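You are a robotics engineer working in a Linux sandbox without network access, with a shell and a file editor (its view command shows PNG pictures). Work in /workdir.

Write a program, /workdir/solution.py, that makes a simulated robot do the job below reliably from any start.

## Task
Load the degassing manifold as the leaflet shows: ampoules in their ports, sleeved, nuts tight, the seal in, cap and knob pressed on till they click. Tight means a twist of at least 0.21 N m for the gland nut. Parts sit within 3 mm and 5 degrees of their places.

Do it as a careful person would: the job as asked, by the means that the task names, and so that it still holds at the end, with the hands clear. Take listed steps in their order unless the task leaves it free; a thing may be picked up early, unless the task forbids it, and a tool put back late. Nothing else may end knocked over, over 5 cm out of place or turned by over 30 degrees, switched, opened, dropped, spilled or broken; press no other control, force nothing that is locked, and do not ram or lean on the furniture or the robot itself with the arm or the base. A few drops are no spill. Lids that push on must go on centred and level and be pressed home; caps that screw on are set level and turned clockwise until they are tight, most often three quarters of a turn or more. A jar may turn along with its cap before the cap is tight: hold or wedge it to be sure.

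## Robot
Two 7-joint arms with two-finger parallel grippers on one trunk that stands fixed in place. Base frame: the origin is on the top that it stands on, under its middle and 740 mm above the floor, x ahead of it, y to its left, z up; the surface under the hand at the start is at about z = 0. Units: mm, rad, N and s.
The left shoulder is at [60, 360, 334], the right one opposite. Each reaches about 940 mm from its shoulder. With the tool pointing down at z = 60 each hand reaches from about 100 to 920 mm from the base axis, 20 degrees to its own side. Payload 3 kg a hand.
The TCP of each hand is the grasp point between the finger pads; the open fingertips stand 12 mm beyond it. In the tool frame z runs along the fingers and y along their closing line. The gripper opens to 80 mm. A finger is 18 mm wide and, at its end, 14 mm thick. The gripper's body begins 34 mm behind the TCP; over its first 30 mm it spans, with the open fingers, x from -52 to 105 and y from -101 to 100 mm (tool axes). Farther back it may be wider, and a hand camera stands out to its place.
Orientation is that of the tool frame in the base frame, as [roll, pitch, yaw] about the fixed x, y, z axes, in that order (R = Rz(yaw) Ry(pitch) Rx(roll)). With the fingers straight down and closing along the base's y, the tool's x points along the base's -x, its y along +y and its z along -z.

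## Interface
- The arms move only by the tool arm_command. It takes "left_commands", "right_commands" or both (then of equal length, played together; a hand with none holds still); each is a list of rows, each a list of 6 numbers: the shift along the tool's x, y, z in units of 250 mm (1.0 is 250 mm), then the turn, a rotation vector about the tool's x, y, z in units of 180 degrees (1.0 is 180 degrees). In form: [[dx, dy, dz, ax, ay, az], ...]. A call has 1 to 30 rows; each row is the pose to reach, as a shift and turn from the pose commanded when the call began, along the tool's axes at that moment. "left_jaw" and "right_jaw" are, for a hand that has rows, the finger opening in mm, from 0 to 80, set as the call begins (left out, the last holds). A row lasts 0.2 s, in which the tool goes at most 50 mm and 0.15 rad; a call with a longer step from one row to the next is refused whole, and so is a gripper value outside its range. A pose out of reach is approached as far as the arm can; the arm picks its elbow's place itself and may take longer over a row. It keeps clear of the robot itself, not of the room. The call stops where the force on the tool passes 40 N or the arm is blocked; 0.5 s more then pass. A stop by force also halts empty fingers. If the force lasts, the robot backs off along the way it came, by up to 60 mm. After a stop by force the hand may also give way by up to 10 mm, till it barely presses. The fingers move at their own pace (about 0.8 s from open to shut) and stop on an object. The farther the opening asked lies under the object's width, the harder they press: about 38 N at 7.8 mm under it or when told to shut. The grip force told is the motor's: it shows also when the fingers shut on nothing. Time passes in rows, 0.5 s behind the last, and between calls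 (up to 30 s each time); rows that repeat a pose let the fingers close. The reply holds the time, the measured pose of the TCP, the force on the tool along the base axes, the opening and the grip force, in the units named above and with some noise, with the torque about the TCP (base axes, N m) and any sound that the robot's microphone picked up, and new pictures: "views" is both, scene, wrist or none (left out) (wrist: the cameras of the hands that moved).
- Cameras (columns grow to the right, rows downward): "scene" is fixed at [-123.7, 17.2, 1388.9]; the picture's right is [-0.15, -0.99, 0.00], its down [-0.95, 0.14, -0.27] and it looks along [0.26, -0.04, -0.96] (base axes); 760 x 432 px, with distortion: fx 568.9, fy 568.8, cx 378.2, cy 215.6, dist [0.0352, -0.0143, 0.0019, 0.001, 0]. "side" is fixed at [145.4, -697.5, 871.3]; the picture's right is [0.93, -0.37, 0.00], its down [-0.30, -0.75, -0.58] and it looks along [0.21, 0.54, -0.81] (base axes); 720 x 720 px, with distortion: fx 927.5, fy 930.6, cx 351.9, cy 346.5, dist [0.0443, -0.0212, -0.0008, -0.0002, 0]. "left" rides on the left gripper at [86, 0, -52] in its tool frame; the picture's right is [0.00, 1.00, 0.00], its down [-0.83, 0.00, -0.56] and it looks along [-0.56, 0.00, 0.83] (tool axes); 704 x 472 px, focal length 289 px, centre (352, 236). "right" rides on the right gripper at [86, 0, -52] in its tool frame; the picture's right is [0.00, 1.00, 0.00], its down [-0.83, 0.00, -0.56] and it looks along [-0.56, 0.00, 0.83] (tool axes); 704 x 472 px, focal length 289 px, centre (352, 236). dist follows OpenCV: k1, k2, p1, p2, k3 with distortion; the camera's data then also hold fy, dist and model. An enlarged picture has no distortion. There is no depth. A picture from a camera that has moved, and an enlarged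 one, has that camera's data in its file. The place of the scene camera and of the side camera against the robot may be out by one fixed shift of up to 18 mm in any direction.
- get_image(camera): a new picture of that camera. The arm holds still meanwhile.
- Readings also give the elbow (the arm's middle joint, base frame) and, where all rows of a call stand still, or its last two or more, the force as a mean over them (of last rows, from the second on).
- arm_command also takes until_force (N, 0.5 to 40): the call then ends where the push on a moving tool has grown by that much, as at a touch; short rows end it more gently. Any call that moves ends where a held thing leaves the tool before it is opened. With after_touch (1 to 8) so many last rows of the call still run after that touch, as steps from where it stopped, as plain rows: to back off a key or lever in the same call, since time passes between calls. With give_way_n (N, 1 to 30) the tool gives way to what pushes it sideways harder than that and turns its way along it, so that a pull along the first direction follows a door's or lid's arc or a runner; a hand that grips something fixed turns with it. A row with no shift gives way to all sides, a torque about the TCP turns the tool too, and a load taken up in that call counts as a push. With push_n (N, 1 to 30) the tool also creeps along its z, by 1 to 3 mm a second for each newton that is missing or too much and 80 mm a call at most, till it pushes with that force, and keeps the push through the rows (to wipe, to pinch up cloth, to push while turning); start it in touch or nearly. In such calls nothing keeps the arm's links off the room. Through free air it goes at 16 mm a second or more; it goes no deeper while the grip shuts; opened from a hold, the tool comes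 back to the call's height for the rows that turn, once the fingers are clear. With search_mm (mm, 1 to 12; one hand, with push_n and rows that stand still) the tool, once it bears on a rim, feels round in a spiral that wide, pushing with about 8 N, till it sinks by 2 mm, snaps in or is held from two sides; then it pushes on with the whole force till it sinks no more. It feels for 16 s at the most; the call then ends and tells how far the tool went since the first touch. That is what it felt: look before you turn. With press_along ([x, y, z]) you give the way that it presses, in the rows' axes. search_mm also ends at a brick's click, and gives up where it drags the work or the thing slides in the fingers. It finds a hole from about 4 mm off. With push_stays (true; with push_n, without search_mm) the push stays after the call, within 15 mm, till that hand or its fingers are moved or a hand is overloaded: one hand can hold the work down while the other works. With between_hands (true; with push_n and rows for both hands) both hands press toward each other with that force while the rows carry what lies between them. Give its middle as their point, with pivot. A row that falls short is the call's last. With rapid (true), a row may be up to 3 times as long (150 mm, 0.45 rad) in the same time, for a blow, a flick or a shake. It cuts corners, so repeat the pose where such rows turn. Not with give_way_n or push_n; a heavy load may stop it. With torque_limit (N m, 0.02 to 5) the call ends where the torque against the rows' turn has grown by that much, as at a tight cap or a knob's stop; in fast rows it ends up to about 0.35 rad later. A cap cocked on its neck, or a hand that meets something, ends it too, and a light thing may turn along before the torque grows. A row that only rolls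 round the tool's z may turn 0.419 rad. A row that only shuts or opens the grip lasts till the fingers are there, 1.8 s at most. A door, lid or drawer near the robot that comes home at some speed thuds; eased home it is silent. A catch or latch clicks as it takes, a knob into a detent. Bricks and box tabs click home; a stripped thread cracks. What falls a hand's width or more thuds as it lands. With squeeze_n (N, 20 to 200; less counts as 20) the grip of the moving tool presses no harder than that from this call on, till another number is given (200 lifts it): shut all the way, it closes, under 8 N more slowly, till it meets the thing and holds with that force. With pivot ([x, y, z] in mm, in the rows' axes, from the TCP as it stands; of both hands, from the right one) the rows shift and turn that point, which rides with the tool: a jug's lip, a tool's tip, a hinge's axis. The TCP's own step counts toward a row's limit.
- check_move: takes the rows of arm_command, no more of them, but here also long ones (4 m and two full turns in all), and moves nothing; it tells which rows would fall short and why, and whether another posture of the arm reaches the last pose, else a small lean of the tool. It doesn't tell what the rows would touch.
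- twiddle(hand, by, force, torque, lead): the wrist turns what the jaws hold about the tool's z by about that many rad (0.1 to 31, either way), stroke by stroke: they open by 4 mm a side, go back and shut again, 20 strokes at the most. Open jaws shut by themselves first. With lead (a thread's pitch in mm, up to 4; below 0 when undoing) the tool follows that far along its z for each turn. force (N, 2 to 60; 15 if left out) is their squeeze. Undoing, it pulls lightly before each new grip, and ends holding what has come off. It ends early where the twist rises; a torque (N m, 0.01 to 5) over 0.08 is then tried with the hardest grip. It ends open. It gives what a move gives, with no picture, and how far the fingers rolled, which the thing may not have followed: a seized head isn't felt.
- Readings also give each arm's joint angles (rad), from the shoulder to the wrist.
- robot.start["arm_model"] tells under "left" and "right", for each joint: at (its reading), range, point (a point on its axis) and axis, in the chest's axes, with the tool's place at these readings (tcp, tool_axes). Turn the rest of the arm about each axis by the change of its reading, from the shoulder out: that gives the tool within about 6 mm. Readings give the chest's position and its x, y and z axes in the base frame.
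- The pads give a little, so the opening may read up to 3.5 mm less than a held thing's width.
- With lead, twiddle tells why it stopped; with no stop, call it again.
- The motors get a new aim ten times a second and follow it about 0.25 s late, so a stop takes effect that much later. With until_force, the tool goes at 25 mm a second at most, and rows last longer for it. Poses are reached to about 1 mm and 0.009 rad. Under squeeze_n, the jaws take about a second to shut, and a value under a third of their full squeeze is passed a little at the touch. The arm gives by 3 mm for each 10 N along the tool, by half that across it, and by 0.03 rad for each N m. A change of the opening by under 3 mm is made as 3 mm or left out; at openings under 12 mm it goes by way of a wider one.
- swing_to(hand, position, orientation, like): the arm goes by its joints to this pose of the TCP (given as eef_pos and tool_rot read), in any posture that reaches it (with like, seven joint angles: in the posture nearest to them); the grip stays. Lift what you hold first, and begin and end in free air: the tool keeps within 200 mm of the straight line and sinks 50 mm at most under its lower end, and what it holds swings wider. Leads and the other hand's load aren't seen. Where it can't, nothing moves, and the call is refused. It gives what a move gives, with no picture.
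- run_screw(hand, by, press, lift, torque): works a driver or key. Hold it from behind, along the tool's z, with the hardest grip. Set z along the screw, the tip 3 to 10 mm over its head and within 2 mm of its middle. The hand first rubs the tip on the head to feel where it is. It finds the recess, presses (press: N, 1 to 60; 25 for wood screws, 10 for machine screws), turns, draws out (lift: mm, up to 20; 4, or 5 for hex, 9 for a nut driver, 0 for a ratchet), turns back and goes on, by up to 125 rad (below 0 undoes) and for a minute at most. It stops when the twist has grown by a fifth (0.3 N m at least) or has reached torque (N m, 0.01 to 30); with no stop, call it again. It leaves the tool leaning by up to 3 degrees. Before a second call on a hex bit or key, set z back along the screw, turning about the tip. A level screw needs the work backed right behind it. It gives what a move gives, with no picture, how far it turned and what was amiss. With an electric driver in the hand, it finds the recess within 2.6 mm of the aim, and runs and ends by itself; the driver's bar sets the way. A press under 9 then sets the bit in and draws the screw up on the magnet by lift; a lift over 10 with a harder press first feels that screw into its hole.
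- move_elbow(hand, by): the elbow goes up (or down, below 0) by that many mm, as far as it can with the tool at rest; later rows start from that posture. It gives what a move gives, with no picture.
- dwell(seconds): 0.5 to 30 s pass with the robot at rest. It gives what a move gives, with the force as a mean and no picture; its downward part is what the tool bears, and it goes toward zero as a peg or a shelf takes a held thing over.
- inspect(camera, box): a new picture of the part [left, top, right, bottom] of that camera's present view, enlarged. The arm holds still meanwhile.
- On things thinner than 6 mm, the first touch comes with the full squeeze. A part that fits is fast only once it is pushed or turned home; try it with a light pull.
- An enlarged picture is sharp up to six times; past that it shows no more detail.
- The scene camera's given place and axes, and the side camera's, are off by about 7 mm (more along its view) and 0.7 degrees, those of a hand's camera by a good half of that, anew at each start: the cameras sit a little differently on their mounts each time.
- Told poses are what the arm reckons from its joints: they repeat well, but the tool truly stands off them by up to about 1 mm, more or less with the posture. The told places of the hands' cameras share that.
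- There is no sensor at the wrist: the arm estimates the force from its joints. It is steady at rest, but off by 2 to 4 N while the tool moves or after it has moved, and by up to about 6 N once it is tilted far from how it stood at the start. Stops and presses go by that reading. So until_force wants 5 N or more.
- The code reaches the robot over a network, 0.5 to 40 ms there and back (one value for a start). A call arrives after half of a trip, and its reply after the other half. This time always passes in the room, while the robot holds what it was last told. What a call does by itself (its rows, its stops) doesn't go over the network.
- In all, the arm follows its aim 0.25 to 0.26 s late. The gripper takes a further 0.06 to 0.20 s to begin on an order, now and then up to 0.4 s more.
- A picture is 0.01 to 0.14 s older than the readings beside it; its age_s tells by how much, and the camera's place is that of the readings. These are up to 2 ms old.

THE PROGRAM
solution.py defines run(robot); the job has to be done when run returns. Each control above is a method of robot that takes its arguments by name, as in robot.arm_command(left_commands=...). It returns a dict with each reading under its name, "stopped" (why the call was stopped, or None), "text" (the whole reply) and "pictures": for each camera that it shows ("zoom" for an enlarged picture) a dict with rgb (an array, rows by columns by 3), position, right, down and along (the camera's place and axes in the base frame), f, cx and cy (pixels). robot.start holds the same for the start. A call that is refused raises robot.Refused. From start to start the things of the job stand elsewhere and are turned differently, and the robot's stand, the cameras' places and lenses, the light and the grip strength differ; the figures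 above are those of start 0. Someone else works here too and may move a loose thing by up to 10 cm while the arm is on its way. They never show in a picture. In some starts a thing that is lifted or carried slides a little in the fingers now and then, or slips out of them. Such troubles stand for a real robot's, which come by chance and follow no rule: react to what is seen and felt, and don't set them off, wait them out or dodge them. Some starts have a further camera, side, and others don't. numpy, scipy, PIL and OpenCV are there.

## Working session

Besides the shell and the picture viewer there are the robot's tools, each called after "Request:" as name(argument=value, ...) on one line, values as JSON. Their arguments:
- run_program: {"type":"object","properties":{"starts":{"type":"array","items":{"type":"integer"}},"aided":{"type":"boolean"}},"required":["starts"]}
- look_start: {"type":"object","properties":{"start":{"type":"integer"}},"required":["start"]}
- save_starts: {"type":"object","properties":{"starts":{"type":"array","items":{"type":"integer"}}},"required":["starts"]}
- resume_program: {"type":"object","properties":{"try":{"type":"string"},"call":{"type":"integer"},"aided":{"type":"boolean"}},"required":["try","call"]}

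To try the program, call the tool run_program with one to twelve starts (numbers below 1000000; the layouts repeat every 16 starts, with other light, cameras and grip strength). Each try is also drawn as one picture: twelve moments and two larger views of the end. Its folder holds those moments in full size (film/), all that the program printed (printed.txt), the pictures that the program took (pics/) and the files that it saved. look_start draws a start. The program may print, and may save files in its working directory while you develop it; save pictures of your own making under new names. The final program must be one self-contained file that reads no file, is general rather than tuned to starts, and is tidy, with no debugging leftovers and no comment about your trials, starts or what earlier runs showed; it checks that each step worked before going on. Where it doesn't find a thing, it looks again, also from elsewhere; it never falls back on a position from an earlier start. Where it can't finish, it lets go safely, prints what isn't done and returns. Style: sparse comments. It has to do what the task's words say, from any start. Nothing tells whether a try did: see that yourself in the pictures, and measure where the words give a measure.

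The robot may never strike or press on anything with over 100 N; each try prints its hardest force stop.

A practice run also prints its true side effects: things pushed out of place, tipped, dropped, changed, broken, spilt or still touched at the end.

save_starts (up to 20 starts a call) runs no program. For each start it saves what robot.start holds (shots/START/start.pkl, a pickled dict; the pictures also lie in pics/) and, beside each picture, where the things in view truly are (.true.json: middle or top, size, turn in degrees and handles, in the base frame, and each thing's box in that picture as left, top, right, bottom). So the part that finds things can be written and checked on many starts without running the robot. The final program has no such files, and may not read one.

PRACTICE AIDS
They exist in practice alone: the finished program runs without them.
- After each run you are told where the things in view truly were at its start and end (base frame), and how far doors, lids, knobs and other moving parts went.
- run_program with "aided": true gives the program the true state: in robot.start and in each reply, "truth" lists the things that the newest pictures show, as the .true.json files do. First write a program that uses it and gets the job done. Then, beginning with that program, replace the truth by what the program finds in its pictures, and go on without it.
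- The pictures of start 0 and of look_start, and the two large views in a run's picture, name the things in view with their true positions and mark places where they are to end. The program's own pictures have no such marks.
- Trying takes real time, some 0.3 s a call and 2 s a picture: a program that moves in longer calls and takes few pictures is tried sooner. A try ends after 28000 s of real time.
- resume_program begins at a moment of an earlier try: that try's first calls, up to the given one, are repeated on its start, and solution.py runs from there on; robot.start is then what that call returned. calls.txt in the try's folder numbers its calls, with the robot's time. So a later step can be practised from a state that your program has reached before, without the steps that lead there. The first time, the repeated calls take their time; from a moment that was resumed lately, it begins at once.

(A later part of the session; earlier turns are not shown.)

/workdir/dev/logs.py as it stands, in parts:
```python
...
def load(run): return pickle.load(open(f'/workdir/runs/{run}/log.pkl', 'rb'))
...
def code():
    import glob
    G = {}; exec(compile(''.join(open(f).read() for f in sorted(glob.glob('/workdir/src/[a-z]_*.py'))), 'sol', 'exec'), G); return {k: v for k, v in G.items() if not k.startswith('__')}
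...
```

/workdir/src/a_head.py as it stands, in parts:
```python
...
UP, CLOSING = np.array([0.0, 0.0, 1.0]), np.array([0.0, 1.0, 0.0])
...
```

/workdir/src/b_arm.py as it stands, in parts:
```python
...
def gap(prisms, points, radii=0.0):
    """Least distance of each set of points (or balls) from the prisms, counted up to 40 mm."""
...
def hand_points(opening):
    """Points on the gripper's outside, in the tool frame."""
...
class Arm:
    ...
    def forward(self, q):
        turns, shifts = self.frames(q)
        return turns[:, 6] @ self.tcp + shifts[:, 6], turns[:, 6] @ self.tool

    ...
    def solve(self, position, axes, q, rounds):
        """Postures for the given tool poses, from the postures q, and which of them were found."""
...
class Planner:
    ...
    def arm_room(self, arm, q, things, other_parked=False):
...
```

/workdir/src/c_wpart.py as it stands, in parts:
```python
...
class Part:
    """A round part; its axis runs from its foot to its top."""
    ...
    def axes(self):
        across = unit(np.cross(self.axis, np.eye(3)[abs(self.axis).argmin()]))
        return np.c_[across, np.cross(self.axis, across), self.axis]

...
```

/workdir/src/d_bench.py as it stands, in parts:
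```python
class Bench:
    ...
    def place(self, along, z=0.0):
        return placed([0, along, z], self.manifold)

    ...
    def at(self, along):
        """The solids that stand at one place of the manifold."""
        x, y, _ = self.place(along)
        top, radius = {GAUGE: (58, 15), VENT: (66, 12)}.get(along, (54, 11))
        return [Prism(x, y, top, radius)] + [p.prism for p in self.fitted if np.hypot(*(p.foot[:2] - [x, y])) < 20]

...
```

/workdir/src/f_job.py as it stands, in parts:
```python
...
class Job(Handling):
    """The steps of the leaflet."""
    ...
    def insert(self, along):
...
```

Request:
run_program(starts=[58,74,50,57,55,60,49,62])

```text
start 58: the program ran to its end; ended at 1215 s after 881 calls; force stops 0; side effects: none; picture: runs/039_start58/film.png
truly, at the start (base frame, mm): green banded ampoule middle [356.0, 179.0, 32.0], turned -90.0 degrees; seal sleeve middle [97.0, 222.0, 6.0], turned 103.0 degrees; red banded ampoule middle [356.0, 263.0, 32.0], turned -90.0 degrees; seal sleeve middle [357.0, 529.0, 6.0], turned 45.0 degrees; yellow banded ampoule middle [356.0, 137.0, 32.0], turned -90.0 degrees; seal sleeve middle [410.0, 415.0, 6.0], turned -24.0 degrees; blue banded ampoule middle [356.0, 221.0, 32.0], turned -90.0 degrees; seal sleeve middle [129.0, 264.0, 6.0], turned -39.0 degrees; port seal middle [153.0, 465.0, 6.0], turned -37.0 degrees; gland nut middle [33.0, -153.0, 12.0], turned -130.0 degrees; gland nut middle [346.0, -84.0, 12.0], turned -67.0 degrees; gland nut middle [186.0, -193.0, 12.0], turned -111.0 degrees; gland nut middle [233.0, -100.0, 12.0], turned 61.0 degrees; port cap middle [419.0, 561.0, 10.0], turned -22.0 degrees; vent knob middle [127.0, 139.0, 9.0], turned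 -38.0 degrees; manifold leaflet middle [517.0, 115.0, 133.0], turned -94.0 degrees
truly, at the end (base frame, mm): green banded ampoule middle [236.0, 293.0, 70.0], turned -15.0 degrees; seal sleeve middle [236.0, 293.0, 60.0], turned 159.0 degrees; red banded ampoule middle [236.0, 231.0, 70.0], turned -90.0 degrees; seal sleeve middle [236.0, 169.0, 60.0], turned -14.0 degrees; yellow banded ampoule middle [237.0, 169.0, 70.0], turned -90.0 degrees; seal sleeve middle [236.0, 107.0, 60.0], turned -29.0 degrees; blue banded ampoule middle [236.0, 107.0, 70.0], turned -90.0 degrees; seal sleeve middle [237.0, 231.0, 60.0], turned 11.0 degrees; port seal middle [237.0, 355.0, 60.0], turned -172.0 degrees; gland nut middle [236.0, 231.0, 58.0], turned -91.0 degrees; gland nut middle [236.0, 293.0, 58.0], turned -96.0 degrees; gland nut middle [236.0, 107.0, 58.0], turned -115.0 degrees; gland nut middle [236.0, 169.0, 58.0], turned 49.0 degrees; port cap middle [236.0, 355.0, 59.0], turned 68.0 degrees; vent knob middle [236.0, 45.0, 63.0], turned -53.0 degrees

start 74: the program ran to its end; ended at 1139 s after 832 calls; force stops 0; side effects: none; picture: runs/039_start74/film.png
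truly, at the start (base frame, mm): green banded ampoule middle [356.0, 179.0, 32.0], turned -90.0 degrees; seal sleeve middle [97.0, 222.0, 6.0], turned 103.0 degrees; red banded ampoule middle [356.0, 263.0, 32.0], turned -90.0 degrees; seal sleeve middle [357.0, 529.0, 6.0], turned 45.0 degrees; yellow banded ampoule middle [356.0, 137.0, 32.0], turned -90.0 degrees; seal sleeve middle [410.0, 415.0, 6.0], turned -24.0 degrees; blue banded ampoule middle [356.0, 221.0, 32.0], turned -90.0 degrees; seal sleeve middle [129.0, 264.0, 6.0], turned -39.0 degrees; gland nut middle [33.0, -153.0, 12.0], turned -130.0 degrees; gland nut middle [346.0, -84.0, 12.0], turned -67.0 degrees; gland nut middle [186.0, -193.0, 12.0], turned -111.0 degrees; gland nut middle [233.0, -100.0, 12.0], turned 61.0 degrees; port cap middle [419.0, 561.0, 10.0], turned -22.0 degrees; vent knob middle [127.0, 139.0, 9.0], turned -38.0 degrees; manifold leaflet middle [517.0, 115.0, 133.0], turned -94.0 degrees; ring binder middle [491.0, 800.0, 159.0], turned -90.0 degrees
truly, at the end (base frame, mm): green banded ampoule middle [236.0, 292.0, 70.0], turned -75.0 degrees; seal sleeve middle [237.0, 231.0, 60.0], turned -116.0 degrees; red banded ampoule middle [236.0, 231.0, 70.0], turned -90.0 degrees; seal sleeve middle [236.0, 169.0, 60.0], turned 0.0 degrees; yellow banded ampoule middle [236.0, 169.0, 70.0], turned -90.0 degrees; seal sleeve middle [236.0, 106.0, 60.0], turned -27.0 degrees; blue banded ampoule middle [236.0, 107.0, 70.0], turned -90.0 degrees; seal sleeve middle [236.0, 292.0, 60.0], turned -82.0 degrees; gland nut middle [236.0, 231.0, 58.0], turned 137.0 degrees; gland nut middle [236.0, 293.0, 58.0], turned 25.0 degrees; gland nut middle [236.0, 169.0, 58.0],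 turned -82.0 degrees; gland nut middle [236.0, 107.0, 58.0], turned 130.0 degrees; port cap middle [236.0, 355.0, 59.0], turned 69.0 degrees; vent knob middle [236.0, 45.0, 63.0], turned -38.0 degrees

start 50: the program ran to its end; ended at 879 s after 588 calls; force stops 0; side effects: none; picture: runs/039_start50/film.png
truly, at the start (base frame, mm): green banded ampoule middle [356.0, 129.0, 32.0], turned -90.0 degrees; seal sleeve middle [361.0, 470.0, 6.0], turned 78.0 degrees; red banded ampoule middle [356.0, 213.0, 32.0], turned -90.0 degrees; seal sleeve middle [135.0, 233.0, 6.0], turned 130.0 degrees; yellow banded ampoule middle [356.0, 87.0, 32.0], turned -90.0 degrees; seal sleeve middle [54.0, 490.0, 6.0], turned -129.0 degrees; blue banded ampoule middle [356.0, 171.0, 32.0], turned -90.0 degrees; seal sleeve middle [57.0, 231.0, 6.0], turned 71.0 degrees; port seal middle [152.0, 437.0, 6.0], turned 121.0 degrees; gland nut middle [450.0, -29.0, 12.0], turned -126.0 degrees; gland nut middle [80.0, 35.0, 12.0], turned 97.0 degrees; gland nut middle [372.0, -188.0, 12.0], turned -119.0 degrees; gland nut middle [199.0, -109.0, 12.0], turned -2.0 degrees; port cap middle [230.0, 418.0, 10.0], turned -135.0 degrees; vent knob middle [59.0, 98.0, 9.0], turned 68.0 degrees; ring binder middle [491.0, 750.0, 159.0], turned -90.0 degrees
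truly, at the end (base frame, mm): green banded ampoule middle [236.0, 243.0, 70.0], turned -75.0 degrees; seal sleeve middle [236.0, 57.0, 60.0], turned 18.0 degrees; red banded ampoule middle [237.0, 181.0, 70.0], turned -45.0 degrees; seal sleeve middle [237.0, 181.0, 60.0], turned -133.0 degrees; yellow banded ampoule middle [236.0, 119.0, 70.0], turned -60.0 degrees; blue banded ampoule middle [236.0, 57.0, 70.0], turned -45.0 degrees; seal sleeve middle [236.0, 243.0, 60.0], turned 123.0 degrees; gland nut middle [236.0, 243.0, 58.0], turned -85.0 degrees; gland nut middle [236.0, 181.0, 58.0], turned 105.0 degrees; gland nut middle [236.0, 119.0, 58.0], turned -72.0 degrees; gland nut middle [236.0, 57.0, 58.0], turned 19.0 degrees; port cap middle [236.0, 305.0, 59.0], turned -53.0 degrees; vent knob middle [236.0, -5.0, 63.0], turned -37.0 degrees

start 57: the program ran to its end; ended at 1015 s after 781 calls; force stops 0; side effects: none; picture: runs/039_start57/film.png
truly, at the start (base frame, mm): green banded ampoule middle [406.0, 229.0, 32.0], turned -90.0 degrees; seal sleeve middle [403.0, 409.0, 6.0], turned 139.0 degrees; red banded ampoule middle [406.0, 313.0, 32.0], turned -90.0 degrees; seal sleeve middle [392.0, 503.0, 6.0], turned 101.0 degrees; yellow banded ampoule middle [406.0, 187.0, 32.0], turned -90.0 degrees; seal sleeve middle [274.0, 518.0, 6.0], turned -146.0 degrees; blue banded ampoule middle [406.0, 271.0, 32.0], turned -90.0 degrees; seal sleeve middle [471.0, 558.0, 6.0], turned 30.0 degrees; port seal middle [259.0, 596.0, 6.0], turned 83.0 degrees; gland nut middle [242.0, -36.0, 12.0], turned 6.0 degrees; gland nut middle [327.0, -118.0, 12.0], turned 29.0 degrees; gland nut middle [393.0, -20.0, 12.0],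 turned -163.0 degrees; gland nut middle [149.0, -7.0, 12.0], turned -12.0 degrees; port cap middle [111.0, 246.0, 10.0], turned -121.0 degrees; vent knob middle [418.0, 101.0, 9.0], turned 46.0 degrees; manifold leaflet middle [571.0, 230.0, 133.0], turned -93.0 degrees
truly, at the end (base frame, mm): green banded ampoule middle [287.0, 343.0, 70.0], turned -75.0 degrees; seal sleeve middle [287.0, 219.0, 60.0], turned 88.0 degrees; red banded ampoule middle [287.0, 281.0, 70.0], turned -90.0 degrees; seal sleeve middle [286.0, 156.0, 60.0], turned 62.0 degrees; yellow banded ampoule middle [287.0, 219.0, 70.0], turned 151.0 degrees; seal sleeve middle [286.0, 343.0, 60.0], turned 176.0 degrees; blue banded ampoule middle [286.0, 157.0, 70.0], turned -45.0 degrees; seal sleeve middle [286.0, 281.0, 60.0], turned -5.0 degrees; port seal middle [287.0, 405.0, 60.0], turned -64.0 degrees; gland nut middle [286.0, 281.0, 58.0], turned 16.0 degrees; gland nut middle [286.0, 157.0, 58.0], turned 51.0 degrees; gland nut middle [286.0, 343.0, 58.0], turned -131.0 degrees; gland nut middle [286.0, 219.0, 58.0], turned -108.0 degrees; port cap middle [286.0, 405.0, 59.0], turned 60.0 degrees; vent knob middle [286.0, 95.0, 63.0], turned 121.0 degrees

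start 55: the program ran to its end; ended at 856 s after 598 calls; force stops 0; side effects: none; picture: runs/039_start55/film.png
truly, at the start (base frame, mm): green banded ampoule middle [456.0, -221.0, 32.0], turned -90.0 degrees; seal sleeve middle [474.0, 115.0, 6.0], turned 21.0 degrees; red banded ampoule middle [456.0, -137.0, 32.0], turned -90.0 degrees; seal sleeve middle [177.0, 104.0, 6.0], turned 142.0 degrees; yellow banded ampoule middle [456.0, -263.0, 32.0], turned -90.0 degrees; seal sleeve middle [549.0, 48.0, 6.0], turned 2.0 degrees; blue banded ampoule middle [456.0, -179.0, 32.0], turned -90.0 degrees; seal sleeve middle [137.0, -134.0, 6.0], turned -122.0 degrees; port seal middle [364.0, 100.0, 6.0], turned 20.0 degrees; gland nut middle [453.0, -361.0, 12.0], turned 151.0 degrees; gland nut middle [154.0, -484.0, 12.0], turned 31.0 degrees; gland nut middle [309.0, -475.0, 12.0], turned -77.0 degrees; gland nut middle [208.0, -254.0, 12.0], turned 103.0 degrees; port cap middle [203.0, -79.0, 10.0], turned 162.0 degrees; vent knob middle [287.0, -540.0, 9.0], turned -168.0 degrees; manifold leaflet middle [626.0, -253.0, 133.0], turned -90.0 degrees
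truly, at the end (base frame, mm): green banded ampoule middle [336.0, -107.0, 70.0], turned -90.0 degrees; seal sleeve middle [336.0, -169.0, 60.0], turned -25.0 degrees; red banded ampoule middle [336.0, -169.0, 70.0], turned -105.0 degrees; seal sleeve middle [335.0, -293.0, 60.0], turned 68.0 degrees; yellow banded ampoule middle [336.0, -232.0, 70.0], turned -90.0 degrees; seal sleeve middle [336.0, -107.0, 60.0], turned -61.0 degrees; blue banded ampoule middle [336.0, -293.0, 70.0], turned -105.0 degrees; seal sleeve middle [336.0, -231.0, 60.0], turned -108.0 degrees; port seal middle [336.0, -45.0, 60.0], turned -11.0 degrees; gland nut middle [336.0, -231.0, 58.0], turned -111.0 degrees; gland nut middle [336.0, -169.0, 58.0], turned 86.0 degrees; gland nut middle [336.0, -293.0, 58.0], turned -17.0 degrees; gland nut middle [336.0, -107.0, 58.0], turned 107.0 degrees; port cap middle [336.0, -45.0, 59.0], turned 162.0 degrees; vent knob middle [336.0, -355.0, 63.0], turned -11.0 degrees

start 60: the program ran to its end; ended at 824 s after 580 calls; force stops 0; side effects: none; picture: runs/039_start60/film.png
truly, at the start (base frame, mm): green banded ampoule middle [456.0, 179.0, 32.0], turned -90.0 degrees; seal sleeve middle [150.0, 242.0, 6.0], turned -133.0 degrees; red banded ampoule middle [456.0, 263.0, 32.0], turned -90.0 degrees; seal sleeve middle [300.0, 540.0, 6.0], turned -31.0 degrees; yellow banded ampoule middle [456.0, 137.0, 32.0], turned -90.0 degrees; seal sleeve middle [177.0, 307.0, 6.0], turned -56.0 degrees; blue banded ampoule middle [456.0, 221.0, 32.0], turned -90.0 degrees; seal sleeve middle [415.0, 493.0, 6.0], turned -49.0 degrees; port seal middle [449.0, 335.0, 6.0], turned 9.0 degrees; gland nut middle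 [195.0, -224.0, 12.0], turned 154.0 degrees; gland nut middle [466.0, -66.0, 12.0], turned -5.0 degrees; gland nut middle [147.0, 17.0, 12.0], turned -74.0 degrees; gland nut middle [365.0, -53.0, 12.0], turned 113.0 degrees; port cap middle [240.0, 489.0, 10.0], turned -25.0 degrees; vent knob middle [147.0, 132.0, 9.0], turned -9.0 degrees; manifold leaflet middle [605.0, 146.0, 133.0], turned -88.0 degrees
truly, at the end (base frame, mm): green banded ampoule middle [336.0, 293.0, 70.0], turned -60.0 degrees; red banded ampoule middle [336.0, 231.0, 70.0], turned -60.0 degrees; seal sleeve middle [336.0, 169.0, 60.0], turned 172.0 degrees; yellow banded ampoule middle [336.0, 169.0, 70.0], turned -75.0 degrees; seal sleeve middle [336.0, 231.0, 60.0], turned -41.0 degrees; blue banded ampoule middle [336.0, 107.0, 70.0], turned -45.0 degrees; seal sleeve middle [336.0, 107.0, 60.0], turned -109.0 degrees; port seal middle [336.0, 355.0, 60.0], turned -73.0 degrees; gland nut middle [336.0, 107.0, 58.0], turned 171.0 degrees; gland nut middle [336.0, 293.0, 58.0], turned 62.0 degrees; gland nut middle [336.0, 169.0, 58.0], turned -129.0 degrees; gland nut middle [336.0, 231.0, 58.0], turned 145.0 degrees; port cap middle [336.0, 355.0, 59.0], turned -110.0 degrees; vent knob middle [336.0, 45.0, 63.0], turned -25.0 degrees

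start 49: the program ran to its end; ended at 739 s after 519 calls; force stops 0; side effects: none; picture: runs/039_start49/film.png
truly, at the start (base frame, mm): green banded ampoule middle [406.0, 129.0, 32.0], turned -90.0 degrees; seal sleeve middle [445.0, 338.0, 6.0], turned 94.0 degrees; red banded ampoule middle [406.0, 213.0, 32.0], turned -90.0 degrees; seal sleeve middle [191.0, 179.0, 6.0], turned 37.0 degrees; yellow banded ampoule middle [406.0, 87.0, 32.0], turned -90.0 degrees; seal sleeve middle [257.0, 406.0, 6.0], turned 113.0 degrees; blue banded ampoule middle [406.0, 171.0, 32.0], turned -90.0 degrees; seal sleeve middle [386.0, 421.0, 6.0], turned -60.0 degrees; port seal middle [384.0, 495.0, 6.0], turned -179.0 degrees; gland nut middle [326.0, -238.0, 12.0], turned -34.0 degrees; gland nut middle [101.0, 159.0, 12.0], turned -157.0 degrees; gland nut middle [204.0, -115.0, 12.0], turned -146.0 degrees; gland nut middle [446.0, 72.0, 12.0], turned -6.0 degrees; port cap middle [218.0, 523.0, 10.0], turned -4.0 degrees; vent knob middle [292.0, -117.0, 9.0], turned -93.0 degrees; manifold leaflet middle [580.0, 150.0, 133.0], turned -90.0 degrees
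truly, at the end (base frame, mm): green banded ampoule middle [286.0, 244.0, 70.0], turned -60.0 degrees; seal sleeve middle [286.0, 119.0, 60.0], turned 139.0 degrees; red banded ampoule middle [286.0, 182.0, 70.0], turned -60.0 degrees; seal sleeve middle [286.0, 182.0, 60.0], turned 7.0 degrees; yellow banded ampoule middle [286.0, 119.0, 70.0], turned -75.0 degrees; seal sleeve middle [286.0, 244.0, 60.0], turned -179.0 degrees; blue banded ampoule middle [286.0, 58.0, 70.0], turned -90.0 degrees; seal sleeve middle [286.0, 57.0, 60.0], turned -136.0 degrees; port seal middle [286.0, 306.0, 60.0], turned 84.0 degrees; gland nut middle [286.0, 119.0, 58.0], turned -76.0 degrees; gland nut middle [286.0, 181.0, 58.0], turned 179.0 degrees; gland nut middle [286.0, 57.0, 58.0], turned -147.0 degrees; gland nut middle [286.0, 243.0, 58.0], turned 29.0 degrees; port cap middle [286.0, 305.0, 59.0], turned -94.0 degrees; vent knob middle [286.0, -5.0, 63.0], turned -78.0 degrees

start 62: the program ran to its end; ended at 797 s after 568 calls; force stops 1, the hardest at 40 N; side effects: none; picture: runs/039_start62/film.png
truly, at the start (base frame, mm): green banded ampoule middle [456.0, -221.0, 32.0], turned -90.0 degrees; seal sleeve middle [399.0, 171.0, 6.0], turned 142.0 degrees; red banded ampoule middle [456.0, -137.0, 32.0], turned -90.0 degrees; seal sleeve middle [227.0, 79.0, 6.0], turned -150.0 degrees; yellow banded ampoule middle [456.0, -263.0, 32.0], turned -90.0 degrees; seal sleeve middle [423.0, -141.0, 6.0], turned 85.0 degrees; blue banded ampoule middle [456.0, -179.0, 32.0], turned -90.0 degrees; seal sleeve middle [499.0, 83.0, 6.0], turned 108.0 degrees; port seal middle [457.0, 36.0, 6.0], turned 146.0 degrees; gland nut middle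 [231.0, -605.0, 12.0], turned 131.0 degrees; gland nut middle [209.0, -302.0, 12.0], turned -171.0 degrees; gland nut middle [483.0, -376.0, 12.0], turned -23.0 degrees; gland nut middle [254.0, -463.0, 12.0], turned 17.0 degrees; port cap middle [156.0, -24.0, 10.0], turned 44.0 degrees; vent knob middle [390.0, -536.0, 9.0], turned -2.0 degrees; manifold leaflet middle [630.0, -200.0, 133.0], turned -90.0 degrees
truly, at the end (base frame, mm): green banded ampoule middle [335.0, -108.0, 70.0], turned -60.0 degrees; seal sleeve middle [336.0, -232.0, 60.0], turned 81.0 degrees; red banded ampoule middle [336.0, -170.0, 70.0], turned -90.0 degrees; seal sleeve middle [336.0, -293.0, 60.0], turned -165.0 degrees; yellow banded ampoule middle [336.0, -232.0, 70.0], turned -90.0 degrees; seal sleeve middle [336.0, -170.0, 60.0], turned 131.0 degrees; blue banded ampoule middle [336.0, -294.0, 70.0], turned -105.0 degrees; seal sleeve middle [336.0, -107.0, 60.0], turned 63.0 degrees; port seal middle [335.0, -45.0, 60.0], turned 117.0 degrees; gland nut middle [336.0, -231.0, 58.0], turned 175.0 degrees; gland nut middle [335.0, -107.0, 58.0], turned 149.0 degrees; gland nut middle [336.0, -293.0, 58.0], turned -149.0 degrees; gland nut middle [336.0, -169.0, 58.0], turned 2.0 degrees; port cap middle [335.0, -45.0, 59.0], turned 59.0 degrees; vent knob middle [336.0, -355.0, 63.0], turned -14.0 degrees
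```

```bash
cd /workdir; cat tmp/sum.sh; bash tmp/sum.sh 039 | grep -v "stopped in row" | cut -c1-330
```

```text
#!/bin/bash
for d in runs/$1_start*; do echo "== $d $(tail -1 $d/out.txt | cut -c1-100) loads=$(grep -c '== load.* 0 cpu' $d/out.txt) $(grep '== load' $d/out.txt | tail -1 | grep -o 'cpu.*')"; grep -E "MISHAP|thumb|blocked|force|left the| sweep |rack|thud|heard" $d/out.txt | grep -v "snap" | cut -c1-${2:-150}; cat $d/printed.txt | head -3; done
== runs/039_start49 END loads=15 cpu 40.7
468 676.3 MISHAP load 0 the seal did not go home
== runs/039_start50 END loads=15 cpu 72.3
== runs/039_start55 END loads=15 cpu 69.1
64 98.8 MISHAP clear_corners 0 the part slipped out of the fingers
91 142.2 MISHAP clear_corners 1 the part slipped out of the fingers
472 681.2 MISHAP load 0 the nut has been moved
== runs/039_start57 END loads=15 cpu 55.3
22 24.8 MISHAP calibrate 0 there is no place to look from
139 193.2 MISHAP load 0 the ampoule did not go home
148 202.9 MISHAP load 1 the ampoule did not go home
157 212.6 MISHAP load 2 the ampoule did not go home
166 222.3 MISHAP load 3 the ampoule did not go home
561 691.8 MISHAP load 0 the nut does not come tight
749 973.2 MISHAP load 0 the cap did not go home
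750 974.7 arm_command ['heard: pop']
== runs/039_start58 END loads=15 cpu 253.6
21 22.4 MISHAP calibrate 0 there is no place to look from
111 183.3 MISHAP clear_corners 0 the right arm cannot get there
121 200.2 MISHAP clear_corners 1 the part slipped out of the fingers
615 813.6 MISHAP load 0 the nut does not come tight
663 897.6 MISHAP load 0 the nut was not in the fingers
== runs/039_start60 END loads=15 cpu 55.1
518 745.6 swing_to ['stopped (right hand): the held thing left the tool; the commanded pose']
519 747.1 MISHAP load 0 the part slipped out of the fingers
== runs/039_start62 END loads=15 cpu 53.2
186 241.9 MISHAP load 0 the sleeve has been moved
547 764.9 MISHAP load 0 the knob did not go home
555 778.6 MISHAP load 1 the knob did not go home
== runs/039_start74 END loads=15 cpu 78.6
21 23.3 MISHAP calibrate 0 there is no place to look from
73 102.3 MISHAP clear_corners 0 the right arm cannot get there
570 733.3 MISHAP load 0 the nut does not come tight
```

```bash
cd /workdir && f=runs/039_start57/out.txt; awk '$1>=126 && $1<=182' $f | cut -c1-230; echo ...; awk '$1>=735 && $1<=781' $f | cut -c1-230
```

```text
126 177.6 approach <yellow ampoule [405.3 187.    0. ] [0. 0. 1.]> <yellow ampoule [405.6 187.2   0. ] [0. 0. 1.]> <right cost 1.1 at [406. 187. 100.] z [ 0.  0. -1.] y [-0.87 -0.5   0.  ] open 28.0>
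131 185.1 picked <yellow ampoule [ 0.1  0.1 45.8] [-0. -0. -1.]> 11.2
132 186.2   swing True right [346. 203. 163.] [ 1.09  0.46  0.01  1.9  -0.01  0.79 -0.99]
133 187.1   swing True right [286. 219. 125.] [ 1.2   0.5   0.    1.94  0.    0.7  -0.9 ]
136 188.8 aim <yellow ampoule [ 2.7  0.2 57.2] [-0. -0. -1.]> [-0.13  0.01 -0.28] [-0.22 -0.03 -0.25]
139 193.2 seated [ 0.18  0.37 40.05] [ 1.9 -0.5  1.4] False
139 193.2 MISHAP load 0 the ampoule did not go home
140 194.5 == load ampoule yellow -31 1 cpu 26.9
141 195.9   swing True right [286. 219. 178.] [ 1.2   0.4   0.    1.93 -0.    0.8  -0.5 ]
142 196.8   swing True right [286. 219. 125.] [ 1.2   0.5   0.    1.94  0.    0.7  -0.37]
145 198.6 aim <yellow ampoule [ 2.9  0.3 57.1] [-0. -0. -1.]> [-0.15  0.44 -0.28] [-0.07  0.11  0.22]
148 202.9 seated [ 0.23 -0.09 40.22] [1.8 0.2 3.1] False
148 202.9 MISHAP load 1 the ampoule did not go home
149 204.2 == load ampoule yellow -31 2 cpu 27.3
150 205.6   swing True right [286. 220. 178.] [ 1.2   0.41 -0.    1.93  0.    0.8   0.02]
151 206.5   swing True right [286. 219. 125.] [1.2  0.5  0.   1.95 0.   0.7  0.15]
154 208.3 aim <yellow ampoule [ 3.2  0.3 57. ] [-0. -0. -1.]> [-0.2   0.15 -0.15] [0.19 0.13 0.3 ]
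157 212.6 seated [ 0.59  0.33 40.4 ] [0.4 0.1 1.4] False
157 212.6 MISHAP load 2 the ampoule did not go home
158 213.9 == load ampoule yellow -31 3 cpu 27.7
159 215.3   swing True right [286. 220. 178.] [ 1.19  0.41  0.    1.93 -0.    0.81  0.55]
160 216.2   swing True right [286. 219. 125.] [1.2  0.5  0.   1.95 0.   0.7  0.68]
163 218.0 aim <yellow ampoule [ 3.3  0.3 56.9] [-0. -0. -1.]> [ 0.01  0.14 -0.28] [ 0.42 -0.17  0.46]
166 222.3 seated [ 0.22  0.33 40.26] [-0.9  0.3  2.6] False
166 222.3 MISHAP load 3 the ampoule did not go home
167 223.6 == load ampoule yellow -31 4 cpu 28.1
168 225.2   swing True right [379. 195. 167.] [ 1.05  0.47  0.    1.86 -0.    0.81  1.12]
169 226.1   swing True right [409. 186. 110.] [1.   0.59 0.   1.83 0.   0.72 1.26]
175 233.6 put <yellow ampoule [405.6 187.2   0. ] [0. 0. 1.]> <right cost 0.6 at [409. 186. 110.] z [ 0.  0. -1.] y [0.26 0.97 0.  ] open 27.2>
176 234.4   swing True right [406. 187. 100.] [1.01 0.61 0.   1.83 0.   0.7  1.27]
178 235.1 approach <yellow ampoule [405.6 187.2   0. ] [0. 0. 1.]> <yellow ampoule [405.1 186.7   0. ] [0. 0. 1.]> <right cost 1.5 at [405. 187. 100.] z [ 0.  0. -1.] y [0.26 0.97 0.  ] open 28.0>
...
735 REFUSED swing_to {'position': array([396.55, 348.9 , 147.02]), 'like': array([ 1.6 , -0.18, -1.2 ,  2.8 ,  1.84, -0.37, -0.97])} it found no way there; nothing moved
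735 961.7   swing False left [397. 132. 133.] [ 1.6  -0.18 -1.2   2.8   1.84 -0.37 -0.97]
736 REFUSED swing_to {'position': array([428.3 , 266.16, 159.11]), 'like': array([ 1.59, -0.05, -0.97,  2.79,  1.58, -0.29, -1.14])} it found no way there; nothing moved
736 961.7   swing False left [397. 132. 133.] [ 1.59 -0.05 -0.97  2.79  1.58 -0.29 -1.14]
737 REFUSED swing_to {'position': array([346.79, 390.63, 127.14]), 'like': array([ 1.6 , -0.28, -1.38,  2.81,  2.05, -0.43, -0.83])} it found no way there; nothing moved
737 961.7   swing False left [397. 132. 133.] [ 1.6  -0.28 -1.38  2.81  2.05 -0.43 -0.83]
738 REFUSED swing_to {'position': array([369.44, 200.45, 176.23]), 'like': array([ 1.65, -0.14, -0.74,  2.81,  1.79, -0.44, -1.38])} it found no way there; nothing moved
738 961.7   swing False left [397. 132. 133.] [ 1.65 -0.14 -0.74  2.81  1.79 -0.44 -1.38]
739 963.0   swing True left [391. 171. 166.] [ 1.63 -0.04 -0.71  2.8   1.56 -0.34 -1.38]
740 REFUSED swing_to {'position': array([285.53, 404.92, 108.  ]), 'like': array([ 1.61, -0.38, -1.56,  2.82,  2.26, -0.49, -0.7 ])} it found no way there; nothing moved
740 963.0   swing False left [391. 171. 166.] [ 1.61 -0.38 -1.56  2.82  2.26 -0.49 -0.7 ]
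741 REFUSED swing_to {'position': array([368.16, 350.  , 143.61]), 'like': array([ 1.6 , -0.24, -1.2 ,  2.81,  1.98, -0.43, -0.97])} it found no way there; nothing moved
741 963.0   swing False left [391. 171. 166.] [ 1.6  -0.24 -1.2   2.81  1.98 -0.43 -0.97]
742 964.2   swing True left [397. 285. 162.] [ 1.6  -0.16 -0.98  2.81  1.8  -0.39 -1.14]
743 966.8   swing True left [286. 405. 108.] [ 1.61 -0.38 -1.56  2.82  2.26 -0.49 -0.7 ]
746 968.8 aim <blue cap [ 0.2  0.  15.5] [-0. -0. -1.]> [ 1.3   0.13 -0.06] [-0.36  0.17  0.08]
749 973.2 arm_command ['heard: snap']
749 973.2 seated [-0.36 -0.13 51.08] [-0.4 -0.2  0.4] True
749 973.2 MISHAP load 0 the cap did not go home
750 974.7 arm_command ['heard: pop']
750 974.7 == load cap blue 155 1 cpu 54.5
751 976.4   swing True left [286. 405. 108.] [ 1.61 -0.38 -1.56  2.82  2.26 -0.49 -1.22]
754 978.4 aim <blue cap [ 1.6  0.  15.6] [-0. -0. -1.]> [1.23 0.17 0.1 ] [ 0.29  0.24 -0.21]
757 982.7 arm_command ['heard: snap']
757 982.7 seated [-0.81 -1.36 50.99] [-1.8 -2.8  1.3] True
760 984.8 verify 0.9499980222996504
760 984.8 == load knob orange -155 0 cpu 55.3
761 988.7   swing True left [512. 257. 347.] [ 0.74 -0.35 -0.57  2.38  0.1   0.99  0.25]
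762 990.4   swing True left [370. 330. 550.] [ 0.1  -0.72 -0.    2.16 -0.    1.7   0.1 ]
763 993.1   swing True right [417. 101.  71.] [0.91 0.52 0.   2.09 0.   0.53 1.44]
765 994.0 approach <orange knob [417.5 101.4   0. ] [0. 0. 1.]> <orange knob [417.7 101.4   0. ] [0. 0. 1.]> <right cost 3.2 at [418. 101.  71.] z [ 0.  0. -1.] y [0.5  0.87 0.  ] open 46.0>
770 1001.0 picked <orange knob [ 0.3 -0.  16.1] [ 0.  0. -1.]> 28.7
771 1002.6   swing True right [353.  98. 139.] [ 1.    0.28  0.    2.25 -0.    0.61  0.87]
772 1004.1   swing True right [286.  95. 108.] [1.11 0.28 0.   2.37 0.   0.49 0.32]
775 1006.0 aim <orange knob [-0.  -0.  15.9] [ 0.  0. -1.]> [-0.02 -0.03 -0.24] [ 0.22 -0.27 -0.02]
777 1010.6 arm_command ['heard: snap']
777 1010.6 seated [ 0.32  0.03 53.78] [ 1.1 -1.1  0.4] True
780 1012.6 verify 0.913490311554578
781 1015.1   swing True right [ 370. -330.  550.] [ 0.1  -0.72  0.    2.16 -0.    1.7   0.1 ]
```

```bash
cd /workdir && f=runs/039_start57/out.txt; awk '$1>=425 && $1<=600' $f | cut -c1-200 | awk 'NR<22 || NR>40'; echo; f=runs/039_start62/out.txt; awk '$1>=535' $f | cut -c1-330; grep FORCE $f | cut -c1-600; f=runs/039_start49/out.txt; awk '$1>=455 && $1<=480' $f | cut -c1-230
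```

```text
561 691.8 MISHAP load 0 the nut does not come tight
561 691.8 == load nut brass 31 1 cpu 47.3
562 692.9   swing True right [287. 280. 190.] [ 1.55  0.59 -0.38  1.64  0.25  0.98  1.07]
563 694.5   swing True right [286. 281. 148.] [1.23 0.61 0.   1.68 0.   0.85 0.45]
571 703.8 stroke 1.1 0 [0.4 1.  0.5] [285.9 280.8  71.4]
576 719.8 stroke 4.1 0 [4.6 3.8 0.1] [286.6 281.   70.9]
581 732.0 stroke 4.2 0 [ 2.1  2.2 -0.3] [286.3 280.9  70.3]
586 747.0 stroke 4.2 0 [-0.1  0.9  0.2] [285.9 281.   70.3]
591 757.8 stroke 4.2 1 [ 1.7 -0.2  0.9] [286.  281.2  70.6]
595 761.1 stroke 1.6 2 [ 1.7 -2.3  0.3] [286.  281.2  70.5]
599 764.0 verify 0.6841552445769861
599 764.0 == load nut brass -31 0 cpu 48.1
600 765.7   swing True right [252. 209. 172.] [ 1.11  0.36  0.14  2.02 -0.07  0.76 -0.36]

536 751.5 approach <orange knob [461.6 -25.    0. ] [0. 0. 1.]> <orange knob [461.1 -25.3   0. ] [0. 0. 1.]> <left cost 1.9 at [461. -25.  71.] z [ 0.  0. -1.] y [0.5  0.87 0.  ] open 46.0>
541 758.1 picked <orange knob [-0.1  0.  16.3] [-0. -0. -1.]> 29.1
542 760.1   swing True left [ 368. -273.  229.] [ 1.11  0.57  0.01  1.51 -0.    1.05 -0.38]
543 761.4   swing True left [ 337. -355.  108.] [ 1.2   0.97 -0.    1.14  0.    1.03 -0.63]
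546 763.4 aim <orange knob [ 1.8 -0.1 16.3] [-0. -0. -1.]> [-1.62 -0.47 -0.17] [-0.46  0.43  0.06]
547 764.9 seated [-0.06  0.53 67.56] [-0.4 -0.1  0.3] False
547 764.9 MISHAP load 0 the knob did not go home
548 766.1 == load knob orange -155 1 cpu 52.9
549 767.7   swing True left [ 337. -355.  108.] [ 1.2   0.97 -0.    1.14  0.    1.03 -1.16]
552 769.7 aim <orange knob [ 1.8 -0.1 16.4] [-0. -0. -1.]> [-1.71 -0.39 -0.17] [-0.12 -0.   -0.07]
554 776.3 arm_command ['the left tool went since the first touch: [0.5, 0.9, -9.4]', 'stopped in row 3 (left hand): it sank and bears again, or is held from']
555 778.6 seated [ 1.08  0.8  57.93] [-0.5  3.5  5.8] False
555 778.6 MISHAP load 1 the knob did not go home
556 779.9 == load knob orange -155 2 cpu 53.2
557 782.2   swing True left [ 337. -355.  108.] [ 1.2   0.97 -0.    1.14  0.    1.03 -0.11]
560 784.1 aim <orange knob [-1.3 -0.2 19.9] [-0. -0. -1.]> [-1.41 -0.69 -0.4 ] [-0.19  0.32  0.12]
563 789.5 arm_command ['heard: snap']
563 789.5 seated [ 0.21 -1.18 52.42] [-3.3  7.6 20.8] True
566 792.5 verify 0.8917164299451606
567 793.9   swing True left [ 400. -289.  217.] [ 1.05  0.69  0.05  1.35 -0.05  1.1   0.13]
568 796.9   swing True left [370. 330. 550.] [ 0.1  -0.72  0.    2.16 -0.    1.7   0.1 ]
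END
314 FORCE arm_command ['stopped in row 6 (right hand): the force on the tool passed its limit at 40 N (the readings are from after the stop); the commanded pose is now the measured one'] [ 335.7 -168.7   70.8] [ 0.6   0.07  0.    2.91  0.01  0.16 -0.18] [-2.4  0.5  0.6] goal 0
455 659.6   swing True right [ 436. -125.   71.] [ 0.56  0.26 -0.    2.58  0.    0.31 -0.75]
457 660.8 approach <brown seal [ 435.9 -124.9    0. ] [0. 0. 1.]> <brown seal [ 436.  -124.5    0. ] [0. 0. 1.]> <right cost 2.8 at [ 436. -125.   72.] z [ 0.  0. -1.] y [-0.97  0.26  0.  ] open 44.0>
462 668.2 picked <brown seal [-0.1 -0.  16.4] [ 0.  0. -1.]> 26.9
463 669.8   swing True right [ 436. -125.  202.] [ 0.5  -0.1   0.06  2.56  0.01  0.68 -0.75]
464 672.2   swing True right [286. 305. 101.] [ 1.24  0.75 -0.    1.56 -0.    0.82 -0.85]
467 674.2 aim <brown seal [-0.1  0.  16.4] [ 0.  0. -1.]> [ 0.05  0.27 -0.1 ] [-0.02  0.24 -0.3 ]
468 676.3 seated [ 0.08  0.34 57.  ] [-0.4 -0.5  0.9] False
468 676.3 MISHAP load 0 the seal did not go home
469 677.4 == load seal brown 155 1 cpu 39.3
470 678.9   swing True right [286. 305. 101.] [ 1.24  0.75 -0.    1.56 -0.    0.82 -0.33]
473 681.0 aim <brown seal [-0.  -0.  16.4] [ 0.  0. -1.]> [ 0.18  0.32 -0.38] [-0.09  0.26  0.14]
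475 684.3 seated [-0.09  0.36 54.14] [-0.8  0.7  0.5] False
478 686.4 verify 0.9777466114534773
478 686.4 == load cap blue 155 0 cpu 39.7
479 688.2   swing True right [455. 132. 208.] [ 0.9   0.38 -0.    1.88  0.    0.88 -0.09]
480 689.9   swing True right [412. -50.  71.] [ 0.72  0.3  -0.    2.49  0.    0.35 -0.06]
```

```bash
cd /workdir && f=runs/039_start57/out.txt; awk '$1>=380 && $1<=562' $f | cut -c1-200 | tail -22; grep -n "" runs/039_start57/calls.txt | awk -F: '$1>=455 && $1<=475' | cut -c1-200;  f=runs/039_start74/out.txt; awk '$1>=440 && $1<=572' $f | cut -c1-200 | tail -16; f=runs/039_start62/out.txt; awk '$1>=290 && $1<=330' $f | cut -c1-200
```

```text
385 524.1 stroke 4.3 1 [ 0.2 -0.2  1.8] [285.7 342.9  70.6]
390 529.7 stroke 1.9 2 [ 1.1 -1.5  0. ] [285.9 342.7  70.3]
394 532.6 verify 0.6791315470066764
394 532.6 == load nut brass 31 0 cpu 44.8
395 535.5   swing True right [301.  68. 125.] [ 1.06  0.2   0.    2.43  0.    0.51 -0.77]
396 536.9   swing True right [243. -36.  75.] [ 1.06  0.12  0.    2.8   0.    0.22 -0.77]
398 537.8 approach <brass nut [242.5 -36.3   0. ] [0. 0. 1.]> <brass nut [241.9 -36.    0. ] [0. 0. 1.]> <right cost 4.0 at [242. -36.  75.] z [ 0.  0. -1.] y [-0.97 -0.26  0.  ] open 46.0>
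403 544.8 picked <brass nut [-0.3 -0.  19.7] [-0.  0. -1.]> 30.4
404 546.7   swing True right [246. 168. 198.] [ 1.23  0.21  0.    2.17  0.    0.76 -1.12]
405 548.2   swing True right [286. 281. 148.] [ 1.23  0.61  0.    1.68  0.    0.85 -1.12]
408 550.2 aim <brass nut [-0.7  0.1 19.6] [-0.  0. -1.]> [ 0.5  -0.87 -0.04] [-0.18  0.38 -0.13]
411 556.1 seated [ 0.02  0.08 51.87] [ 0.8 -0.8  0.8] False
561 691.8 MISHAP load 0 the nut does not come tight
561 691.8 == load nut brass 31 1 cpu 47.3
562 692.9   swing True right [287. 280. 190.] [ 1.55  0.59 -0.38  1.64  0.25  0.98  1.07]
455:455 597.1 s arm_command
456:456 597.8 s arm_command
457:457 598.6 s arm_command
458:458 600.2 s arm_command
459:459 601.0 s arm_command
460:460 602.1 s arm_command
461:461 602.8 s arm_command
462:462 603.5 s arm_command
463:463 604.4 s arm_command
464:464 605.1 s arm_command
465:465 606.2 s arm_command
466:466 606.9 s arm_command
467:467 607.7 s arm_command
468:468 608.6 s arm_command
469:469 609.3 s arm_command
470:470 610.4 s arm_command
471:471 611.1 s arm_command
472:472 611.8 s arm_command
473:473 612.8 s arm_command
474:474 613.5 s arm_command
475:475 614.6 s arm_command
570 733.3 MISHAP load 0 the nut does not come tight
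570 733.3 == load nut brass 31 1 cpu 64.5
571 734.5   swing True right [236. 230. 190.] [ 1.6   0.4  -0.35  1.94  0.18  0.85  1.15]
572 736.0   swing True right [236. 231. 148.] [ 1.28  0.44 -0.    1.97 -0.    0.73  0.5 ]
293 390.9 stroke 3.5 2 [-1.5  2.3  2.1] [ 336.9 -107.5   71.3]
297 393.9 verify 0.8328691394055465
297 393.9 == load nut brass 31 0 cpu 37.0
298 397.1   swing True left [370. 330. 550.] [ 0.1  -0.72  0.    2.16 -0.    1.7   0.1 ]
299 399.6   swing True right [ 512. -475.   75.] [-0.25  0.29  0.    2.5  -0.    0.35 -0.51]
301 400.3 approach <brass nut [ 511.6 -475.     0. ] [0. 0. 1.]> <brass nut [ 512.  -475.2    0. ] [0. 0. 1.]> <right cost 5.6 at [ 512. -475.   75.] z [ 0.  0. -1.] y [-0.26  0.97  0.  ] open 46.0>
306 407.0 picked <brass nut [ 0.1 -0.  19.9] [-0.  0. -1.]> 29.8
307 408.2   swing True right [ 511. -476.  124.] [-0.25  0.15  0.    2.52  0.    0.48 -0.52]
308 410.3   swing True right [ 336. -169.  148.] [ 0.6  -0.25  0.    2.93  0.    0.47 -0.18]
311 412.2 aim <brass nut [ 0.1  0.2 20. ] [-0.  0. -1.]> [-0.28  0.25  0.2 ] [ 0.04  0.21 -0.17]
314 FORCE arm_command ['stopped in row 6 (right hand): the force on the tool passed its limit at 40 N (the readings are from after the stop); the commanded pose is now the measured one'] [ 335.7 -168.
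314 418.2 arm_command ['stopped in row 6 (right hand): the force on the tool passed its limit ']
314 418.2 seated [-0.66  0.11 50.83] [-2.4  0.5  0.6] False
```

```bash
cd /workdir && cat > tmp/win.py <<'E'
import sys,pickle; sys.path.insert(0,'/workdir/dev')
from logs import *
g=types.SimpleNamespace(**code()); UP=g.UP
run,n=sys.argv[1],int(sys.argv[2])
L=load(run); e=[e for e in L if e['n']<=n][-1]; st=pickle.load(open(f'/workdir/shots/{int(run.split("start")[1])%16}/start.pkl','rb'))
R=types.SimpleNamespace(start=st,Refused=Exception); j=g.Job(R); b=j.bench; b.manifold,b.rack,b.leaflet=e['fix']; b.loose=[g.Part(*p) for p in e['loose']]; b.fitted=[g.Part(*p) for p in e['fitted']]
for a in j.arms: a.q=a.parking.q
arm=next(a for a in j.arms if a.side==e['side']); along=e['step'][0][2]
pos=b.place(along,71.5); q,ok=arm.solve(pos[None],e['pose'][1][None],e['q'][None],20); q=q[0]; print(q,arm.low,arm.high,np.sign(arm.axes[6]@arm.tool[:,2]))
things=b.things(); others=[t for t in things if t not in b.at(along)]
for d in np.arange(-3,3.1,0.2):
    qq=q+d*np.eye(7)[6]; p,ax=arm.forward(qq[None]); pts=g.hand_points(38)@ax[0].T+pos
    print(round(qq[6],2),np.round(g.gap(others,pts[None]),1),np.round(g.gap(j.planner.trunk,pts[None]),1),np.round(j.planner.arm_room(arm,qq[None],things),1),end=' | ')
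E
python3 tmp/win.py 039_start57 408; echo; cat runs/039_start*/out.txt runs/036*/out.txt | awk '/== load/{k=$5} / seated /{gsub(/[\[\]]/," "); print k,$6,$10}' | sort -k1,1 -k2,2n | awk '{a[$1]=a[$1]" "sprintf("%.1f",$2)($3=="True"?"*":"")} END{for(k in a)print k,a[k]}'
```

```text
[ 1.19  0.74  0.04  1.67 -0.05  0.73 -1.1 ] [-2.86 -1.73 -2.86  0.1  -2.86 -0.58 -3.65] [2.86 1.73 2.86 3.04 2.86 3.12 2.08] 1.0
-4.1 [20.5] [40.] [23.8] | -3.9 [14.6] [40.] [23.8] | -3.7 [13.7] [40.] [23.8] | -3.5 [14.2] [34.9] [23.8] | -3.3 [14.5] [31.] [23.8] | -3.1 [13.7] [32.6] [23.8] | -2.9 [17.2] [31.2] [23.8] | -2.7 [21.4] [36.] [23.8] | -2.5 [12.7] [40.] [23.8] | -2.3 [3.8] [40.] [23.8] | -2.1 [3.5] [40.] [23.8] | -1.9 [3.5] [40.] [23.8] | -1.7 [3.5] [40.] [23.8] | -1.5 [3.5] [40.] [23.8] | -1.3 [11.3] [40.] [23.8] | -1.1 [20.1] [40.] [23.8] | -0.9 [18.4] [40.] [23.8] | -0.7 [13.9] [40.] [23.8] | -0.5 [14.] [40.] [23.8] | -0.3 [14.1] [33.1] [23.8] | -0.1 [13.8] [31.2] [23.8] | 0.1 [14.1] [32.] [23.8] | 0.3 [19.1] [31.9] [23.8] | 0.5 [19.] [38.6] [23.8] | 0.7 [10.5] [40.] [23.8] | 0.9 [3.5] [40.] [23.8] | 1.1 [3.5] [39.5] [23.8] | 1.3 [3.5] [29.5] [23.8] | 1.5 [3.5] [26.6] [23.8] | 1.7 [4.5] [26.6] [23.8] | 1.9 [13.7] [29.6] [23.8] | 
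cap  46.4* 46.7* 49.1* 49.1* 49.3* 49.3* 49.4* 49.4* 49.4* 49.6* 49.6* 49.8* 51.0* 51.1*
nut  50.8 51.2 51.3 51.4 51.5 51.5 51.6 51.6 51.6 51.6 51.6 51.6 51.6 51.6 51.6 51.6 51.7 51.7 51.7 51.7 51.7 51.7 51.7 51.7 51.7 51.8 51.8 51.8 51.8 51.8 51.8 51.8 51.8 51.8 51.8 51.8 51.8 51.8 51.9 51.9 51.9 51.9 51.9 51.9 51.9 51.9 52.0 52.0 52.0 52.0 52.0 52.1 52.3 52.5 53.5
ampoule  37.5 37.7 37.8 37.9 37.9 37.9 37.9 37.9 37.9 38.0 38.0 38.0 38.0 38.0 38.0 38.0 38.0 38.0 38.0 38.0 38.0 38.1 38.1 38.1 38.1 38.1 38.1 38.1 38.1 38.1 38.1 38.1 38.1 38.1 38.1 38.1 38.1 38.2 38.2 38.2 38.2 38.2 38.2 38.2 38.2 38.2 38.3 38.3 38.3 38.3 38.4 38.4 38.4 38.5 38.5 39.8 40.0 40.2 40.3 40.4
knob  50.3* 51.1* 52.0* 52.4* 52.6* 53.2* 53.3* 53.5* 53.7* 53.8* 53.8* 53.8* 53.8* 57.9 67.6
seal  53.5 53.5 53.7 53.8 53.8 53.9 54.1 54.1 54.2 54.2 54.3 54.4 54.5 57.0
sleeve  53.3 53.4 53.4 53.5 53.6 53.6 53.7 53.7 53.7 53.7 53.7 53.7 53.7 53.7 53.7 53.7 53.8 53.8 53.8 53.8 53.8 53.8 53.8 53.8 53.8 53.8 53.9 53.9 53.9 53.9 53.9 53.9 53.9 53.9 53.9 53.9 54.0 54.0 54.0 54.0 54.0 54.0 54.0 54.0 54.0 54.0 54.1 54.1 54.1 54.1 54.1 54.2 54.2 54.2 54.2 54.3
```

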